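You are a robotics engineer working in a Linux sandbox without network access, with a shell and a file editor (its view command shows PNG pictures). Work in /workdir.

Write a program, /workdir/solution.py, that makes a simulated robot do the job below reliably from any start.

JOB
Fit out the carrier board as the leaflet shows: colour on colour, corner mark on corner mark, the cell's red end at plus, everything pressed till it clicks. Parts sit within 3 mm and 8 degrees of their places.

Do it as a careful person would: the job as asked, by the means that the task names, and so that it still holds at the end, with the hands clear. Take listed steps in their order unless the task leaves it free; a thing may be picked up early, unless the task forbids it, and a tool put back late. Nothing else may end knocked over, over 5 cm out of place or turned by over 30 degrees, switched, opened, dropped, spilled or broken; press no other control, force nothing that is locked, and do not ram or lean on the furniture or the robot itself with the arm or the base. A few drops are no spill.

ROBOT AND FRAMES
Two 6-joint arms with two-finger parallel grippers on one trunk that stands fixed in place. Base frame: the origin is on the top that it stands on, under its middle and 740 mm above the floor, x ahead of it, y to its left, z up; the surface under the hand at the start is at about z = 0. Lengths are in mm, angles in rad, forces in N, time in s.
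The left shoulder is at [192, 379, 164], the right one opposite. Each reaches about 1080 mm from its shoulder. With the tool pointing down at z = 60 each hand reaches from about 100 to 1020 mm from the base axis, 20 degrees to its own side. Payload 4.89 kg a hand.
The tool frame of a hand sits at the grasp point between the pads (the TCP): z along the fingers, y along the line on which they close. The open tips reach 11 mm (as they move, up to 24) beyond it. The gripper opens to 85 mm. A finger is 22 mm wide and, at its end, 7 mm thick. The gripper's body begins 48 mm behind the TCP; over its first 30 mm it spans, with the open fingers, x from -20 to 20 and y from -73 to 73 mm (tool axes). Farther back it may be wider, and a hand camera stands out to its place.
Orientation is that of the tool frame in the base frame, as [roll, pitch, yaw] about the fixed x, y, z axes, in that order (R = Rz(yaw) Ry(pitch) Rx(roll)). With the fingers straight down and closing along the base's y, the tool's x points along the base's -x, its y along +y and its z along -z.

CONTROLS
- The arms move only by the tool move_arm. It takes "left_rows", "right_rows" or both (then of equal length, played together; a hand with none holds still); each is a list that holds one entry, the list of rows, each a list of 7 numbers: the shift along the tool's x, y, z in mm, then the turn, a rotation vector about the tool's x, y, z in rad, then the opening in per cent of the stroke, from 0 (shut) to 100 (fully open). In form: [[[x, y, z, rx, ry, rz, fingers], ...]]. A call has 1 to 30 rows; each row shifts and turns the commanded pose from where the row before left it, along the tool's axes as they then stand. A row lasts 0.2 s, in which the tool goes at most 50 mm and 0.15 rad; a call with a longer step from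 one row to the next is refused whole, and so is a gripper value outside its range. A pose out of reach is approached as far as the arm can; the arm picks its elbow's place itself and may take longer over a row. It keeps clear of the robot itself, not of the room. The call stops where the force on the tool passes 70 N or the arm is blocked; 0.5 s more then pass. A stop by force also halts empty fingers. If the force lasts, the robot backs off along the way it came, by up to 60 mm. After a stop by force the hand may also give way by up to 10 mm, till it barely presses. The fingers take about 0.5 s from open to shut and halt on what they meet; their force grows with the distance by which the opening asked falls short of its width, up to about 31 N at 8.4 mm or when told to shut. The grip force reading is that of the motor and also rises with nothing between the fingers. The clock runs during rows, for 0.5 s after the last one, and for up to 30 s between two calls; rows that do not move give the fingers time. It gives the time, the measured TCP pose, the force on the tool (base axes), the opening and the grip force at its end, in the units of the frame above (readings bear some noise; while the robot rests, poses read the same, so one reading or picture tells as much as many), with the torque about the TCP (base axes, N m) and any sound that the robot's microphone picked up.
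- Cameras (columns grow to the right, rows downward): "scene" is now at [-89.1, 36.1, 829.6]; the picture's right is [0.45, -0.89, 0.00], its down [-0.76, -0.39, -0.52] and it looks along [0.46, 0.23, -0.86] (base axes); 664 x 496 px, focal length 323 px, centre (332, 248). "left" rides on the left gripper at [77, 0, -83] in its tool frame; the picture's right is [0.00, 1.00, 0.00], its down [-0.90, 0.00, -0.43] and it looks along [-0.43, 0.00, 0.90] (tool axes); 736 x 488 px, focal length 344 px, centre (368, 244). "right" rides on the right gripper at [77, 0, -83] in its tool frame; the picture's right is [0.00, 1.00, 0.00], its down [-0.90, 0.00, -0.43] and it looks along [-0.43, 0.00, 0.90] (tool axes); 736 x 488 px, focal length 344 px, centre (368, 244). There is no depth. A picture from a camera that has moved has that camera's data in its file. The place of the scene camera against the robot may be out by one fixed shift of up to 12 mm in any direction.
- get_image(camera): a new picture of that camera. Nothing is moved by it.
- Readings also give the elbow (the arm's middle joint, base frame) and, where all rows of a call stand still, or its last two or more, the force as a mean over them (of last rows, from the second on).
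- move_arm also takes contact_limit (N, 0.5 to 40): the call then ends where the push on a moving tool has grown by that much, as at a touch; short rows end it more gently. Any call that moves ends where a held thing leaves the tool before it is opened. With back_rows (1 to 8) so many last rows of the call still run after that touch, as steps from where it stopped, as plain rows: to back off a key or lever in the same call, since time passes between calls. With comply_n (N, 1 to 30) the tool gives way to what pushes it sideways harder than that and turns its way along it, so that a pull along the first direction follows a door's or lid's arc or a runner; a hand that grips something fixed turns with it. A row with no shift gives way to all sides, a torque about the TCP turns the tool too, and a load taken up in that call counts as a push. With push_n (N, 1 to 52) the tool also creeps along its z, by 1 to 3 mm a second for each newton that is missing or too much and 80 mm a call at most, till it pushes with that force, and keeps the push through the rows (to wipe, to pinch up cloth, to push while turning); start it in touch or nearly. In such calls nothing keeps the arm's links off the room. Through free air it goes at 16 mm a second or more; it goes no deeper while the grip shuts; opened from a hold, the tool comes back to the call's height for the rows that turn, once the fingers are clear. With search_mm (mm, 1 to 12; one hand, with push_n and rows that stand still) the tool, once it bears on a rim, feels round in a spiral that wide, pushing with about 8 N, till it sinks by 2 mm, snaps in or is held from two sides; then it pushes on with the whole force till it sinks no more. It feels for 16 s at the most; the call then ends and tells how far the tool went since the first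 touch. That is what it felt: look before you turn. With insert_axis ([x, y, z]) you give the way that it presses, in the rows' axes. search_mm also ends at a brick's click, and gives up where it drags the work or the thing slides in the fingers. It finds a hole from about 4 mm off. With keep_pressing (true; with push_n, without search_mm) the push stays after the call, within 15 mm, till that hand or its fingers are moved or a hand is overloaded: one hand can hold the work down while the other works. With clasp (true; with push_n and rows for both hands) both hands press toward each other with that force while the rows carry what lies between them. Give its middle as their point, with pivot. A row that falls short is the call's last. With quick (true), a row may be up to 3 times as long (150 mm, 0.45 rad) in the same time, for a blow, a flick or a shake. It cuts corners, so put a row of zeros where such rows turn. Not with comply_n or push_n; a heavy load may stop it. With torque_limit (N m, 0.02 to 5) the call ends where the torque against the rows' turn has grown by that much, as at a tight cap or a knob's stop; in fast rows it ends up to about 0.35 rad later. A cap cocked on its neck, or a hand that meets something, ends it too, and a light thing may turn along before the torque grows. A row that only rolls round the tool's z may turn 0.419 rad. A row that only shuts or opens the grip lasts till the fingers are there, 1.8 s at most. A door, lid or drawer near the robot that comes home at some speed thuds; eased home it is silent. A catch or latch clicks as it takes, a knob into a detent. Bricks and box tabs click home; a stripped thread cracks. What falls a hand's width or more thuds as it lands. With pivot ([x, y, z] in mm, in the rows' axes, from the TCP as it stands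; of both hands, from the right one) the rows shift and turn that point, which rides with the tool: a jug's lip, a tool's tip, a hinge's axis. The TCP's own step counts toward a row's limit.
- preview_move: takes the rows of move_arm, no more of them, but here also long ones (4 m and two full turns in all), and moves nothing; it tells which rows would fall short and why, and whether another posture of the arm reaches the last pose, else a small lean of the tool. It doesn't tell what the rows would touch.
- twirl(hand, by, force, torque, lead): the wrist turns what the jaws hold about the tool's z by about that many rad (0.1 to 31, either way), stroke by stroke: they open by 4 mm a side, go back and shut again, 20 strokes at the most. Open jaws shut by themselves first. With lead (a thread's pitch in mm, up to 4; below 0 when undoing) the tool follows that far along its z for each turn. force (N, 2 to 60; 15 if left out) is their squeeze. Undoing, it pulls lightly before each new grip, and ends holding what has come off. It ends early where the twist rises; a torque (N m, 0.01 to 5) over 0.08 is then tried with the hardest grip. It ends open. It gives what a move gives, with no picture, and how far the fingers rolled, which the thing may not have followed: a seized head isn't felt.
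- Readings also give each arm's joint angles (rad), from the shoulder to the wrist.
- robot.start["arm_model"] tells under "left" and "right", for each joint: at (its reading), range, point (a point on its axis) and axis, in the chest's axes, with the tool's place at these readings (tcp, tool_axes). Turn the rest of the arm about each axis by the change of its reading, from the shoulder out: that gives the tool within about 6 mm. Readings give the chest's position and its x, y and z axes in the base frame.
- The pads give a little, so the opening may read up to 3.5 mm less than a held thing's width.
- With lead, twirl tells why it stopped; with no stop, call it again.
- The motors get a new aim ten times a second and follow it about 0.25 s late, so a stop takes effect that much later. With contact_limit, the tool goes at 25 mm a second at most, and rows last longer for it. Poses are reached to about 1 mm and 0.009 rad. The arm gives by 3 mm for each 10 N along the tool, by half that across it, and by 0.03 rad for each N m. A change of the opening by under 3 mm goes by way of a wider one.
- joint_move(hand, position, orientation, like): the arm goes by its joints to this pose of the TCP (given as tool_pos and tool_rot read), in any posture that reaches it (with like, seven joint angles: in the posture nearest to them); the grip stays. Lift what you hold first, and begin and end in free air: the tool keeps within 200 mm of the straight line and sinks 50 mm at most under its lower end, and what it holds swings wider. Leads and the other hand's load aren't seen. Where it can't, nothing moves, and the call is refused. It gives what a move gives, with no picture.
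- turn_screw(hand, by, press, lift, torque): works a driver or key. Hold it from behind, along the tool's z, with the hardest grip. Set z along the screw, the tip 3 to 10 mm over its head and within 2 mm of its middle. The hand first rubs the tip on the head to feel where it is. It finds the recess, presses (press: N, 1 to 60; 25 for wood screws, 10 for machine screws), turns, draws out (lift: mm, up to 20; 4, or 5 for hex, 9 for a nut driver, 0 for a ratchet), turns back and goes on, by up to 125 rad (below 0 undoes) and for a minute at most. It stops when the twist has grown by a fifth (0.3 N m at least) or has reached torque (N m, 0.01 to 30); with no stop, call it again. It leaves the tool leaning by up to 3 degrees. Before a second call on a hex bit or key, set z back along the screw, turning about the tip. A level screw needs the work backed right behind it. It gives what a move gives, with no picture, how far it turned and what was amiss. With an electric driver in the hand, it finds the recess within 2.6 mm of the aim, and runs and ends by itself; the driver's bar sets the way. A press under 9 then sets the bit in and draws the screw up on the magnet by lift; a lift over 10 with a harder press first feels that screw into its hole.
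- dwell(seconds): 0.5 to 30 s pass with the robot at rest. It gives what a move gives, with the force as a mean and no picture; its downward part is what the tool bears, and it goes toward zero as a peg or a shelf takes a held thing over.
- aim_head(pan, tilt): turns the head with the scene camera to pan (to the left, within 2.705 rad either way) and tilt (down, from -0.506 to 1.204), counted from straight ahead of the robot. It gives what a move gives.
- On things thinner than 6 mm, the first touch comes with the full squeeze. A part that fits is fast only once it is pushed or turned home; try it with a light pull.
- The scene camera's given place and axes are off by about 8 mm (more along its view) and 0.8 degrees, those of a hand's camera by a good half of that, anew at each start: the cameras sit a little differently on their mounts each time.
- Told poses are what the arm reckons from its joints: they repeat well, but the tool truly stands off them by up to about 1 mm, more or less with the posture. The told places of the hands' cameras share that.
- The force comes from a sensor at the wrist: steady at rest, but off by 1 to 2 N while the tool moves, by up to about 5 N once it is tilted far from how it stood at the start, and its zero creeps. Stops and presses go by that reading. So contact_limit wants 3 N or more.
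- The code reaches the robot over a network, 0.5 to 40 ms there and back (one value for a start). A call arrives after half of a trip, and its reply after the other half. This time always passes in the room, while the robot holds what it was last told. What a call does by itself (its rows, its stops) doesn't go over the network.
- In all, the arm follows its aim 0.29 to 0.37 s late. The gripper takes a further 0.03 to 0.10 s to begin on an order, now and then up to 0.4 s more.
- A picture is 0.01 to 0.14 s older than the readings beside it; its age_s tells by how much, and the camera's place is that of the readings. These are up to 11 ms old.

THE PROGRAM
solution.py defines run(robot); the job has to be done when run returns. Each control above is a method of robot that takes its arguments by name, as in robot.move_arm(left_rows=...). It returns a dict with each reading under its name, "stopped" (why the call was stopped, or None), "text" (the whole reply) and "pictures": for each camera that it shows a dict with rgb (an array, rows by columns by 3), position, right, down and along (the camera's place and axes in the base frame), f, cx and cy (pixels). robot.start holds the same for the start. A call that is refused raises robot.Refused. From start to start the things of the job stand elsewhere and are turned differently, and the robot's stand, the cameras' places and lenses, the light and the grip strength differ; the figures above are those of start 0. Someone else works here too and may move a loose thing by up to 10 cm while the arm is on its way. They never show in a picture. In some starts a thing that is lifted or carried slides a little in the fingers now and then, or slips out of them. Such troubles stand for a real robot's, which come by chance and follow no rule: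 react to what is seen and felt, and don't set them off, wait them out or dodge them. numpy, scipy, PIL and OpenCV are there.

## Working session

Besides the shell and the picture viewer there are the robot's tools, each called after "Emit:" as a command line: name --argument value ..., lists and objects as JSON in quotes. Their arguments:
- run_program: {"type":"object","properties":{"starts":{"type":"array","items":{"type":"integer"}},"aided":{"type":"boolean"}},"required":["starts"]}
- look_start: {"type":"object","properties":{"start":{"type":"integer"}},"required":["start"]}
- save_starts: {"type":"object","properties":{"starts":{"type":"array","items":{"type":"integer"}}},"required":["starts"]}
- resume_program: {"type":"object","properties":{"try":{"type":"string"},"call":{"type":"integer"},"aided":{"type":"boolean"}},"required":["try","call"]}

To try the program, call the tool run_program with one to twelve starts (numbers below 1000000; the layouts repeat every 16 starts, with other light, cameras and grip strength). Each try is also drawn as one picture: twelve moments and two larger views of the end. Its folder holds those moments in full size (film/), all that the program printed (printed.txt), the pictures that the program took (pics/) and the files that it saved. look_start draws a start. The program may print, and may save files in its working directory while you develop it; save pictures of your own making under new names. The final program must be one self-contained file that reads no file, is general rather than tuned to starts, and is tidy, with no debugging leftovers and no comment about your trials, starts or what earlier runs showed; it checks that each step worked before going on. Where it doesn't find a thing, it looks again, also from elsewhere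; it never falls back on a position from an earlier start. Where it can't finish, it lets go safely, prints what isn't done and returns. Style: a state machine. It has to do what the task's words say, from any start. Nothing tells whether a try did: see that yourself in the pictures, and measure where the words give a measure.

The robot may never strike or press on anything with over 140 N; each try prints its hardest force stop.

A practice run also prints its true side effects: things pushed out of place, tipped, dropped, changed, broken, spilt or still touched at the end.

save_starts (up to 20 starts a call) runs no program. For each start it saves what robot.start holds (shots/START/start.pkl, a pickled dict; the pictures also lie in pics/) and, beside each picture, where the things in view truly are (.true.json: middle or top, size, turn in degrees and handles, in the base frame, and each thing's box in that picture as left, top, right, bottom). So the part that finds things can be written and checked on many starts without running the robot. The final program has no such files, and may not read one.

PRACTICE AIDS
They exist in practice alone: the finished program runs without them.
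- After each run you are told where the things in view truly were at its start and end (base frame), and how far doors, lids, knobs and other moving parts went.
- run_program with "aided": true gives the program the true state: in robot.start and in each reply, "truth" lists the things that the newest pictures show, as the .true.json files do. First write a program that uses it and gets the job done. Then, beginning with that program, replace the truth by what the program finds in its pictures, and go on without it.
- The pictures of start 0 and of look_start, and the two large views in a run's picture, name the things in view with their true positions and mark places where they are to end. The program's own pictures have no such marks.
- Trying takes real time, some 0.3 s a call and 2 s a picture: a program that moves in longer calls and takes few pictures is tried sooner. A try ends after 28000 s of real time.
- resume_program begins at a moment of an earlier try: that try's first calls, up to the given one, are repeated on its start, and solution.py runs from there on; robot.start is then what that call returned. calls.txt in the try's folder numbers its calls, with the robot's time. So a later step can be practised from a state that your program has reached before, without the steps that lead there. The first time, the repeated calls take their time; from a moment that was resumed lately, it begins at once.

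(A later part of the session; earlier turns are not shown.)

```bash
cd /workdir && cat src/60_job.py
```

```text
# ---------------------------------------------------------------------------------------------
# The job, as a state machine: each state is a method that gives the next one
# ---------------------------------------------------------------------------------------------

ATTEMPTS = 20           # looks at a part, each followed by a try to fit it, before it is given up
PRESSES = 4             # on a part that does not go home, before it is taken out and set in anew
ENTERED = 3.2           # how far above its resting level a part may stop and yet be in its socket
CARRY_LEVEL = 48.0      # of a carried part's lowest point
MIDDLE, SIDES = [(0, -0.28)], [(-0.33, -0.15), (0.33, -0.15)]       # spots in a hand's picture


class Job:
    def __init__(self, robot):
        self.robot = robot
        self.workspace = Workspace(robot)
        self.table = Table()
        self.planner = Planner(self.workspace, self.table)
        self.waiting = list(STEPS)
        self.arm = self.workspace.arms[0]
        self.step = self.kind = self.sighting = self.plan = self.last_seen = None
        self.held = None        # the held part in the tool's frame
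        self.home = None        # the part's place, as the working hand sees it from close by
        self.attempts = self.presses = 0
        self.overview = []      # the first pictures of the table, each with the spot that it is aimed at
        self.hunt = iter(())    # the search for the present part
        self.worth = None       # the least score of a sighting that is worth a close look, and its greatest distance
        self.doubts = []        # spots at which the present part was sought in vain, each with a weight

    def run(self):
        state = self.find_leaflet
        while state:
            try:
                state = state()
            except (Trouble, self.robot.Refused) as trouble:
                print(f'{state.__name__}: {trouble}')
                state = self.after_trouble(state)
        for kind, x, y in STEPS:
            if (kind, x, y) not in self.table.fitted:
                print(f'Not done: the {kind.name} is not in its place.')

    def after_trouble(self, state):
        """The state that follows one that has failed."""
        self.attempts += 0.5
        if state in (self.choose_grasp, self.pick):
            self.doubts.append((self.sighting.centre, 0.03 if self.plan else 0.15))
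        if state in (self.check_seat, self.press):
            self.look_for_it_near(self.place(self.table.board))
        if state == self.finish:
            return None
        if self.step is None:
            return self.find_board if self.table.leaflet and self.attempts < 1.5 else self.finish
        return self.finish if state == self.recover else self.recover

    # Getting to know the table

    def find_leaflet(self):
        """The leaflet, and the wall behind it, have to be known before an arm swings about."""
        picture = self.robot.start['pictures']['scene']
        for _ in range(4):
            view = self.workspace.view(picture, Lens())
            ground = grid(np.arange(80, 400, 10), np.arange(-600, 600, 10))
            view.lens.balance = neutral_balance(view.sample(view.project(ground))[view.shows(ground)])
            spots = grid(np.arange(0, 1250, 140), np.arange(-1190, 1200, 140)).reshape(-1, 3)
            in_frame = (abs(view.project(spots) - view.middle) < view.middle).all(1)
            spots = spots[in_frame & (abs(norm(spots) - 800) < 500)]
            score, pose = best_fit(LEAFLET, [view], sweep(LEAFLET, [view], spots, 80, 8, 0.2), SLIDING, (6, 4, 2))
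            if score > 0.26:
                self.table.leaflet = pose
                self.workspace.furnish(pose, 22)
                return self.find_board
            for arm in self.workspace.arms:
                east, north, _ = arm.pose.p - arm.shoulder
                inward = min(1.2, 0.35 - arm.sign * np.arctan2(north, east))
                place = arm.shoulder + (330 * np.cos(inward), -330 * np.sin(inward) * arm.sign, 240)
                arm.slide(arm.pose.shifted(Z * (place[2] - arm.pose.p[2])), 40)
                arm.slide(Pose(Posture(arm, place[None], -Z[None]).rotations(np.zeros(1))[0], place), 40)
            picture = self.robot.get_image(camera='scene')['pictures']['scene']
        raise Trouble('the leaflet is not to be seen')

    def cells(self, half_width, depth, spacing):
        """Points that cover the free table in front of the leaflet."""
        cells = self.table.leaflet(grid(np.arange(-half_width, half_width + 1, spacing),
                                        np.arange(-depth, depth - 640, spacing), 8).reshape(-1, 3))
        feet = np.vstack([MAST[:1]] + [arm.pedestal[:1] for arm in self.workspace.arms])
        clear = (norm(cells[:, None] - feet[:, :3]) - feet[:, 3]).min(1)
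        return cells[(clear > 25) & (self.workspace.furniture.distance(cells) > 8)]

    def cover(self, cells, distance, enough):
        """Take pictures from above, one by one, till no more than enough of the cells are unseen."""
        failures = 0
        while len(cells) > enough and failures < 4:
            options = []
            for target, arm in itertools.product(cells[::len(cells) // 14 + 1], self.workspace.arms):
                for cost, pose in self.workspace.viewpoints(arm, target, distance, MIDDLE)[::2]:
                    camera = pose @ CAMERA_IN_TOOL
                    right, down, depth = camera.local(cells).T
                    seen = (abs(right) < 0.95 * depth) & (abs(down / depth + 0.28) < 0.37) & (depth < 1.15 * distance)
                    seen &= ~behind_balls(camera.p, cells, np.vstack([MAST, arm.posture([pose]).links()[0][0]]))
                    options.append((seen.sum() / (4 + cost), arm, pose, target))
            if not options:
                return
            _, arm, pose, target = max(options, key=lambda option: option[0])
            cells = cells[norm(cells - target) > 1]
            try:
                view = self.workspace.look_from(arm, [(0, pose)], target)
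            except Trouble:
                failures += 1
                continue
            whole = view.shows(cells[:, None] + grid([-22, 22], [-22, 22]).reshape(-1, 3)).all(1)
            sight = cells - view.camera.p
            cells = cells[~(whole & (norm(sight[:, :2]) < -1.25 * sight[:, 2]))]
            yield view, target

    def find_board(self):
        """Look the table over from above, and find the board in those pictures."""
        shape, self.overview = self.table.board_shape, []
        for half_width, depth, distance in ((620, 600, 370), (800, 720, 450)):
            cells = self.cells(half_width, depth, 35)
            self.overview += self.cover(cells, distance, len(cells) // 16)
            views = [view for view, _ in self.overview]
            green = np.max([likeness(view.sample(view.project(cells + Z * 10)[None], 3)[0], shape.paint[0])
                            * view.shows(cells) for view in views], 0)
            amount = (norm(cells[:, None] - cells) < 110) @ green
            spot = cells[amount.argmax()] * (1, 1, 0)
            near = cells[norm(cells - spot) < 150]
            views = sorted(views, key=lambda view: -view.shows(near).sum())[:1]
            guesses = [pose for _, pose in search(shape, views, spot, 90, upright_rotations(shape), 3)]
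            score, pose = best_fit(shape, views, guesses, slack((30, 30, 6), (0.01, 0.01, 0.2)), (9, 5, 3, 2))
            if score > 0.25:
                self.table.board = Pose.flat(*pose.p[:2], BOARD_TOP, pose.yaw)
                return self.learn_cameras
        raise Trouble('the board is not to be seen')

    def learn_cameras(self):
        """Show the board to each hand's camera from all round, to learn how that camera sits."""
        table = self.table
        for arm in self.workspace.arms:
            views = []
            for distance in (260, 190, 260, 190):
                rights = [view.camera.R[:, 0] for view in views]
                options = [(0.3 * cost + 4 * max([pose.R[:, 1] @ right for right in rights], default=0), pose)
                           for cost, pose in self.workspace.viewpoints(arm, table.board.p, distance, SIDES)]
                views.append(self.workspace.look_from(arm, options, table.board.p))
            table.board = calibrate(table.board_shape, views, table.board)
            if agreement(table.board_shape, table.board, views) < 0.3:
                raise Trouble(f"the {arm.side} camera's pictures of the board do not agree")
        return self.map_table

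    def map_table(self):
        """With the cameras known, place the leaflet, the trays and the parts in the first pictures."""
        table, views = self.table, [view for view, _ in self.overview]
        facing = sorted(views, key=lambda view: -view.shows(table.leaflet(LEAFLET.points)).sum())[:3]
        guesses = [table.leaflet @ Pose.flat(28 * x, 28 * y, 0, 0.08 * yaw)
                   for x, y, yaw in itertools.product((0, -1, 1), repeat=3)]
        _, table.leaflet = best_fit(LEAFLET, facing, guesses, SLIDING, (18, 9, 5, 3))
        self.workspace.furnish(table.leaflet, 4)
        for around in table.leaflet([(-340, -300, 0), (340, -300, 0)]):
            views.sort(key=lambda view: norm((view.camera.p - around)[:2]))
            guesses = search(TRAY, views, around, 200, upright_rotations(TRAY), 4)
            _, tray = best_fit(TRAY, views, [pose for _, pose in guesses], SLIDING, (14, 7, 4, 2))
            if max(Outline(TRAY, tray, view).support(tray) for view in views) > 0.45:
                table.trays.append(tray)
        for view, target in self.overview:
            table.scan(view, target, 420)
        return self.next_step

    # Finding a part

    def next_step(self):
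        self.step = self.waiting.pop(0) if self.waiting else None
        if self.step is None:
            return self.finish
        self.kind, self.attempts, self.doubts = self.step[0], 0, []
        self.planner = Planner(self.workspace, self.table)
        self.begin_hunt(None)
        self.listen_anew()
        return self.find_part

    def begin_hunt(self, last_seen):
        self.last_seen, self.hunt = last_seen, self.further_views(last_seen)
        self.worth = next(self.hunt)

    def further_views(self, last_seen):
        """Look for the part near where it was, then ever wider. Yields which sightings are now worth a close look."""
        if last_seen is not None:
            yield SURE, 160
            cells = self.cells(800, 780, 25)
            for view, target in self.cover(cells[norm(cells - last_seen) < 125], 280, 2):
                self.table.scan(view, target, 300)
                yield SURE, 160
                self.table.scan(view, last_seen, 220, [self.kind], tumbled=True)
                yield SURE, 160
            yield 0.7 * SURE, 160
        yield 0.75 * SURE, None
        for distance, tumbled in ((360, False), (300, True)):
            for view, target in self.cover(self.cells(700, 720, 35), distance, 6):
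                self.table.scan(view, target, 400, [self.kind] if tumbled else None, tumbled)
                yield SURE, None
            yield 0.6 * SURE, None

    def promise(self, sighting):
        """A sighting's score, less the doubts about its spot."""
        return sighting.score - sum(weight for spot, weight in self.doubts if norm((spot - sighting.centre)[:2]) < 15)

    def find_part(self):
        """Choose the likeliest sighting of the part; without one, look again."""
        if self.attempts >= ATTEMPTS:
            print(f'The {self.kind.name} is given up.')
            return self.next_step
        least, reach = self.worth
        sightings = [each for each in self.table.sightings if each.kind is self.kind and self.promise(each) > least
                     and not self.table.is_piece(each) and (not reach or norm(each.centre - self.last_seen) < reach)]
        if sightings:
            self.sighting = max(sightings, key=self.promise)
            return self.inspect
        self.worth = next(self.hunt, None)
        if self.worth is None:
            print(f'The whole table has been searched for the {self.kind.name}.')
            self.attempts, self.doubts = self.attempts + ATTEMPTS / 3, []
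            self.begin_hunt(self.last_seen)
        return self.find_part

    def close_views(self, target):
        """Two close pictures of a spot from different directions, by the hand that is better placed for that."""
        def options(arm, eye=None):
            """Viewpoints; given where the first picture is taken from, those near it cost more."""
            def overlap(pose):
                return 0 if eye is None else 0.55 - norm(unit(pose(CAMERA_IN_TOOL.p) - target) - unit(eye - target))

            return [(cost + extra + 10 * max(0, overlap(pose)), pose)
                    for distance, spots, extra in ((175, SIDES, 0), (175, MIDDLE, 1.5), (230, SIDES + MIDDLE, 2.5))
                    for cost, pose in self.workspace.viewpoints(arm, target, distance, spots)]

        def awkwardness(arm):
            first, pose = min(options(arm), key=lambda option: option[0], default=(np.inf, arm.pose))
            second = min([cost for cost, _ in options(arm, pose(CAMERA_IN_TOOL.p))], default=np.inf)
            return first + second + abs(norm((target - arm.shoulder)[:2]) - 480) / 75

        for arm in sorted(self.workspace.arms, key=awkwardness):
            self.arm = arm
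            try:
                view = self.workspace.look_from(arm, options(arm), target)
                return [view, self.workspace.look_from(arm, options(arm, view.camera.p), target)]
            except Trouble:
                continue
        raise Trouble('neither camera finds a place to look from')

    def inspect(self):
        """Measure the part and what lies about it from close by."""
        table, expected = self.table, self.sighting
        table.sightings.remove(expected)
        views = self.close_views(expected.centre)
        self.sighting = identify(self.kind, views, table.on_floor(expected.centre), 16)
        found, centre = self.sighting.score > SURE and table.is_loose(self.sighting), self.sighting.centre
        if found and self.in_socket(self.sighting.pose):
            if self.presses < PRESSES:
                self.attempts += 1
                return self.judge(self.sighting.pose)
        elif found:
            table.forget(centre, 50)
            for view in views:
                table.scan(view, centre, 76)
            found = not table.is_piece(self.sighting) and not table.is_fixture(self.sighting, views)
        if not found:
            self.attempts += 0.1
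            self.doubts.append((expected.centre, 0.12))
            if self.last_seen is None and expected.score > 1.25 * SURE:
                self.begin_hunt(expected.centre)
            return self.find_part
        self.attempts += 1
        self.begin_hunt(centre)
        table.forget(centre, 0.5 * min(self.kind.shape.high[:2] - self.kind.shape.low[:2]) + 5)
        table.sightings = [sighting for sighting in table.sightings
                           if self.kind.shape.distance(self.sighting.pose.local(sighting.centre)) > 4] + [self.sighting]
        table.trays = [trim_tray(tray, views, centre) for tray in table.trays]
        on_its_side = abs(self.sighting.pose.R[2, 2]) < 0.5
        return self.find_bore if self.kind.shape.axis is Z and on_its_side else self.choose_grasp

    def find_bore(self):
        """A knob or cap lies on its side: look at one of its ends to tell which way round it is."""
        shape, part, centre = self.kind.shape, self.sighting.pose, self.sighting.centre
        options = [(cost - 15 * min(0.7, abs(unit(pose(CAMERA_IN_TOOL.p) - centre) @ part.R[:, 2])), pose)
                   for cost, pose in self.workspace.viewpoints(self.arm, centre, 175, [(0, 0)])]
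        if options:
            view = self.workspace.look_from(self.arm, options, centre)
            if upside_down(shape, refine(shape, part, [view], slack(1, 0.02), (3, 2)), [view]):
                self.sighting.pose = part.turned(turn(part.R[:, 0] * PI), centre)
        return self.choose_grasp

    # Moving a part

    def choose_grasp(self):
        self.plan = self.planner.direct(self.sighting, self.step, self.arm) or self.planner.roundabout(self.sighting)
        if self.plan is None:
            raise Trouble(f'the fingers cannot get at the {self.kind.name}')
        self.arm = self.plan.arm
        return self.pick

    def pick(self):
        """Hover, see that the part is still there, go down gently and close the fingers."""
        arm, plan, shape = self.arm, self.plan, self.kind.shape
        tool = plan.pick @ plan.grasp.hand
        way = self.workspace.approach(tool)
        arm.opening = plan.opening
        self.planner.tried.append(tool)
        hover, *descent = (tool.shifted(way * rise) for rise in (45, 30, 15, 0))
        if self.workspace.travel(arm, hover, onward=descent):
            raise Trouble('the hand did not get above the part')
        view = self.workspace.look(arm)
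        if view.shows(self.sighting.centre[None], 30)[0]:
            part = refine(shape, plan.pick, [view], slack((2, 2, 0.1), (1e-3, 1e-3, 0.02)), (5, 3, 2))
            score = Outline(shape, part, view).support(part)
            if score < 0.33 - 0.03 * self.attempts:
                self.planner.tried.pop()
                return self.find_part
            tool = part @ plan.grasp.hand
        self.planner.misses += 1
        bottom = tool.shifted(-way * plan.grasp.lack)
        stopped = arm.slide(tool.shifted(way * 22), 12, rest=1) or arm.slide(bottom, 2.5, contact_limit=5)
        if stopped and norm(arm.pose.p - tool.p) < 6:      # after a touch the hand stands off further than it need
            arm.slide(bottom.shifted(way * 1.2), 1, contact_limit=4)
        held = plan.grasp.hand.inverse.shifted((tool.p - arm.pose.p) @ tool.R * (1, 0, 1))
        short, (_, _, within) = (arm.pose.p - tool.p) @ way, bite(shape, held.inverse, finger_reach(plan.grasp.width))
        if short > (5 if within > 3.8 else 2.2):
            raise Trouble('the fingers did not get down beside the part')
        arm.grip(plan.grasp.width - SQUEEZE)
        if abs(arm.width - plan.grasp.width) > 1.6:
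            gripped = arm.width
            arm.grip(plan.opening)
            raise Trouble(f'the fingers closed to {gripped:.1f} mm on a part of {plan.grasp.width:.0f} mm')
        self.held, self.planner.misses, self.doubts = held, 0, []
        arm.load = self.held(list(itertools.product(*zip(shape.low, shape.high))))
        self.table.forget(self.sighting.centre, 3)
        self.listen_anew()
        return self.carry

    def holding(self):
        return self.held is not None and abs(self.arm.width - self.plan.grasp.width) < 2.5

    def raised(self, tool):
        """The tool pose above this one at which the held part clears everything on the table."""
        return tool.shifted(self.workspace.upward(tool) * max(0, CARRY_LEVEL - tool(self.arm.load)[:, 2].min()))

    def carry(self):
        """Lift the part and take it, low and slowly, to above its goal."""
        arm, plan = self.arm, self.plan
        goal = self.table.board @ plan.goal if plan.direct else plan.goal
        for _ in range(3):
            stopped = (arm.slide(self.raised(arm.pose), 8)
                       or self.workspace.travel(arm, self.raised(goal @ self.held.inverse), 22))
            if stopped:
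                arm.grip(arm.opening)
            if not self.holding():
                return self.slipped
            if not stopped:
                return self.align if plan.direct else self.put_down
        raise Trouble(f'carrying was stopped: {stopped}')

    def slipped(self):
        """The part has left the fingers: look for it below them."""
        print(f'The {self.kind.name} slipped out of the fingers.')
        part = self.arm.pose @ self.held
        self.let_go()
        return self.look_for_it_near(part)

    def look_for_it_near(self, part):
        centre = part(self.kind.shape.centre)
        self.begin_hunt(self.table.on_floor(centre))
        self.table.sightings.append(Sighting(self.kind, part.shifted(self.last_seen + Z * 8 - centre), 1))
        return self.find_part

    def let_go(self):
        """Open the fingers a little and draw them up."""
        arm = self.arm
        arm.grip(self.plan.grasp.width + 6)
        self.held, arm.load = None, np.zeros((0, 3))
        arm.slide(arm.pose.shifted(self.workspace.approach(arm.pose) * 45), 12, rest=2)

    def put_down(self):
        """Lower the held part till it touches, and leave it there."""
        arm = self.arm
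        lowest = min(arm.pose(self.held(self.kind.shape.points))[:, 2].min(),
                     arm.pose(fingertips(arm.width))[:, 2].min() - 2)
        drop = lowest - self.table.floor_at(arm.pose(self.held.p))
        if arm.slide(arm.pose.shifted(-Z * drop), 2, contact_limit=4):
            arm.slide(arm.pose.shifted(Z), 2)
        part = arm.pose @ self.held
        self.let_go()
        return self.look_for_it_near(part)

    # Fitting a part

    def see_board(self, view):
        """The board as this hand sees it near the part's place, or None if it is no longer there."""
        table, site = self.table, self.table.board((*self.step[1:], 0))
        score, board = locate_board(table.board_shape, table.board, view, slack((8, 8, 0.1), (0.002, 0.002, 0.04)),
                                    lambda points: norm(points - site) < 130)
        if score < (0.25 if norm(board((*self.step[1:], 0)) - site) < 3 else 0.42):
            return None
        table.board = Pose.flat(*board.p[:2], BOARD_TOP, board.yaw)
        return table.board.shifted(board((*self.step[1:], 0)) - table.board((*self.step[1:], 0)))

    def find_board_again(self):
        """The board has been moved: look for it from higher up."""
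        table, shape, around = self.table, self.table.board_shape, self.table.board.p
        self.attempts += 1
        for distance in (280, 380):
            options = self.workspace.viewpoints(self.arm, around, distance, MIDDLE)
            view = self.workspace.look_from(self.arm, options, around)
            for _, guess in search(shape, [view], around * (1, 1, 0), 130, upright_rotations(shape), 2):
                score, board = locate_board(shape, guess, view, slack((20, 20, 0.1), (0.002, 0.002, 0.1)))
                if score > 0.42 and self.attempts < ATTEMPTS:
                    table.board = Pose.flat(*board.p[:2], BOARD_TOP, board.yaw)
                    return self.carry if self.holding() else self.look_for_it_near(self.place(table.board))
        raise Trouble('the board is not where it was')

    def place(self, board):
        return board @ Pose.flat(*self.step[1:], self.kind.seat)

    def align(self):
        """See the held part, which may have slid or swung in the fingers, and the board in one picture."""
        arm, shape = self.arm, self.kind.shape
        view = self.workspace.look(arm)
        swings = () if shape.axis is Z else (-0.25, 0.25, -0.5, 0.5)
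        freedom, fits = slack((2, 0.1, 0.1), (0.005, 0.02 if swings else 0.003, 0.003), arm.pose.R), []
        for slid, swung in [(slid, 0) for slid in (0, -3, 3, -6, 6)] + [(0, swung) for swung in swings]:
            guess = self.held.turned(turn(Y * swung), self.held(Z * self.kind.hold)).shifted(X * slid)
            part = refine(shape, arm.pose @ guess, [view], freedom)
            fits.append((Outline(shape, part, view).support(part) - 0.015 * abs(slid) - 0.15 * (swung != 0), part))
        _, part = max(fits, key=lambda fit: fit[0])
        self.held = arm.pose.inverse @ part
        view.hide(part(shape.points))
        board = self.see_board(view)
        if board is None:
            return self.find_board_again
        self.home = board @ self.plan.goal
        return self.insert

    def insert(self):
        """Set the held part into its socket. A round one, or one that lands on the rim, feels its way in."""
        arm, kind = self.arm, self.kind
        resting = (self.home @ self.held.inverse).shifted(Z * (kind.rest - kind.seat))
        above = resting.shifted(Z * (kind.entry - kind.rest + 4))
        self.planner.tried.append(resting)
        if not arm.can_follow([above, resting]) or arm.follow([above.shifted(Z * 5), above], rest=1):
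            raise Trouble(f'the {arm.side} arm does not get down to the socket')
        arm.slide(resting, 1.5, contact_limit=4)
        if self.holding() and (kind.shape.axis is Z or arm.pose.p[2] > resting.p[2] + ENTERED):
            arm.grip(0)
            arm.press(min(kind.push, 15), search_mm=3)
        if not self.holding():
            return self.slipped
        short = arm.pose.p[2] - resting.p[2]
        if short > ENTERED and not arm.clicked:
            raise Trouble(f'the {kind.name} does not enter its socket')
        self.let_go()
        return self.check_seat

    def check_seat(self):
        """Look how the part sits in its socket."""
        kind, view = self.kind, self.workspace.look(self.arm)
        board = self.see_board(view)
        if board is None:
            return self.find_board_again
        home = self.place(board)
        score, part = seating(kind, home, view, self.clicked())
        return self.judge(part) if score > SURE and self.in_socket(part) else self.look_for_it_near(home)

    def in_socket(self, part):
        home = self.place(self.table.board)
        return any(pose.R[:, 0] @ home.R[:, 0] > 0.95 and pose.tilt < 0.75 and norm((pose.p - home.p)[:2]) < 4.5
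                   for pose in alike(self.kind.shape, part))

    def listen_anew(self):
        self.presses = 0
        for arm in self.workspace.arms:
            arm.clicked = False

    def clicked(self):
        return any(arm.clicked for arm in self.workspace.arms)

    def judge(self, part):
        """A part is home once it has clicked and is seen to be down and level; after the last press, nearly so."""
        rise, tilt = part.p[2] - BOARD_TOP - self.kind.seat, part.tilt if self.kind.spread else 0
        down = rise < (1.3 if self.kind.spread else 2.2) and tilt < 0.078
        if down and self.clicked() or self.presses == PRESSES and rise < 2.5 and tilt < 0.11:
            self.table.mark_fitted(self.step)
            return self.next_step
        self.sighting = Sighting(self.kind, part, 1)
        return self.press if self.presses < PRESSES else self.look_for_it_near(part)

    def press(self):
        """Press the part home with the fingertips; a module's raised end is first drawn level."""
        kind, part, home = self.kind, self.sighting.pose, self.place(self.table.board)
        self.table.forget(home.p, 25)
        high_end = np.sign(part.R[2, 1]) * min(kind.shape.high[1], 14) if kind.spread else 0
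        askew = home.local(part.p)[2] < 3 and abs(part.R[2, 1]) > 0.04
        self.arm, tool = self.planner.thumb(self.step, self.arm, 0.5 * high_end * askew)
        arm, end = self.arm, (0, high_end, kind.deck)
        raised = (home.local(part(end)) - end) * (0.5, 1, 1) if kind.spread else Z * (kind.rest - kind.seat)
        touch = tool.shifted(home.R @ raised)
        arm.opening = kind.spread
        self.planner.tried.append(tool)
        if self.workspace.travel(arm, touch.shifted(Z * 8), 14, onward=[touch]):
            raise Trouble('the hand did not get above the part')
        self.planner.tried.pop()
        level = tool.shifted(home.R @ (raised[0], 0, min(raised[2], kind.rest - kind.seat - 1)))
        arm.follow(arm.line(arm.pose, touch, 2) + arm.line(touch, level, 1.5), contact_limit=12)
        arm.press(kind.push + (0 if self.clicked() else 5 * self.presses), comply_n=2)
        self.presses += 1
        if arm.width > kind.spread + 3:     # the fingers have slid off to the part's sides, and would pull it out
            arm.grip(arm.width + 4)
        arm.slide(arm.pose.shifted(Z * 16), 10)
        arm.opening = 50
        arm.slide(tool.shifted(Z * 45), 12, rest=2)
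        return self.check_seat

    # When something has gone wrong, and at the end

    def recover(self):
        """Set whatever is held aside, or else lift the hand; then start the part anew."""
        arm, plan = self.arm, self.plan
        if self.holding():
            part = Sighting(self.kind, arm.pose @ self.held, 1)
            goal = self.planner.aside(arm, part, plan.grasp) if plan.direct else None
            plan.goal, plan.direct = goal, False
            return self.carry if goal else self.put_down
        self.held, arm.load = None, np.zeros((0, 3))
        if arm.slide(arm.pose.shifted(self.workspace.approach(arm.pose) * max(0, 80 - arm.pose.p[2])), 10):
            arm.slide(arm.pose.shifted(-arm.pose.R[:, 2] * 50), 10)     # the way up is barred: back along the fingers
        return self.find_part

    def finish(self):
        """Take both hands well clear of the work."""
        if self.table.board is not None:
            work = np.array([[*self.table.board.p, 120]])
            for arm in [arm for arm in self.workspace.arms if not self.workspace.park(arm, work)]:
                self.workspace.park(arm, work)


def run(robot):
    Job(robot).run()
```

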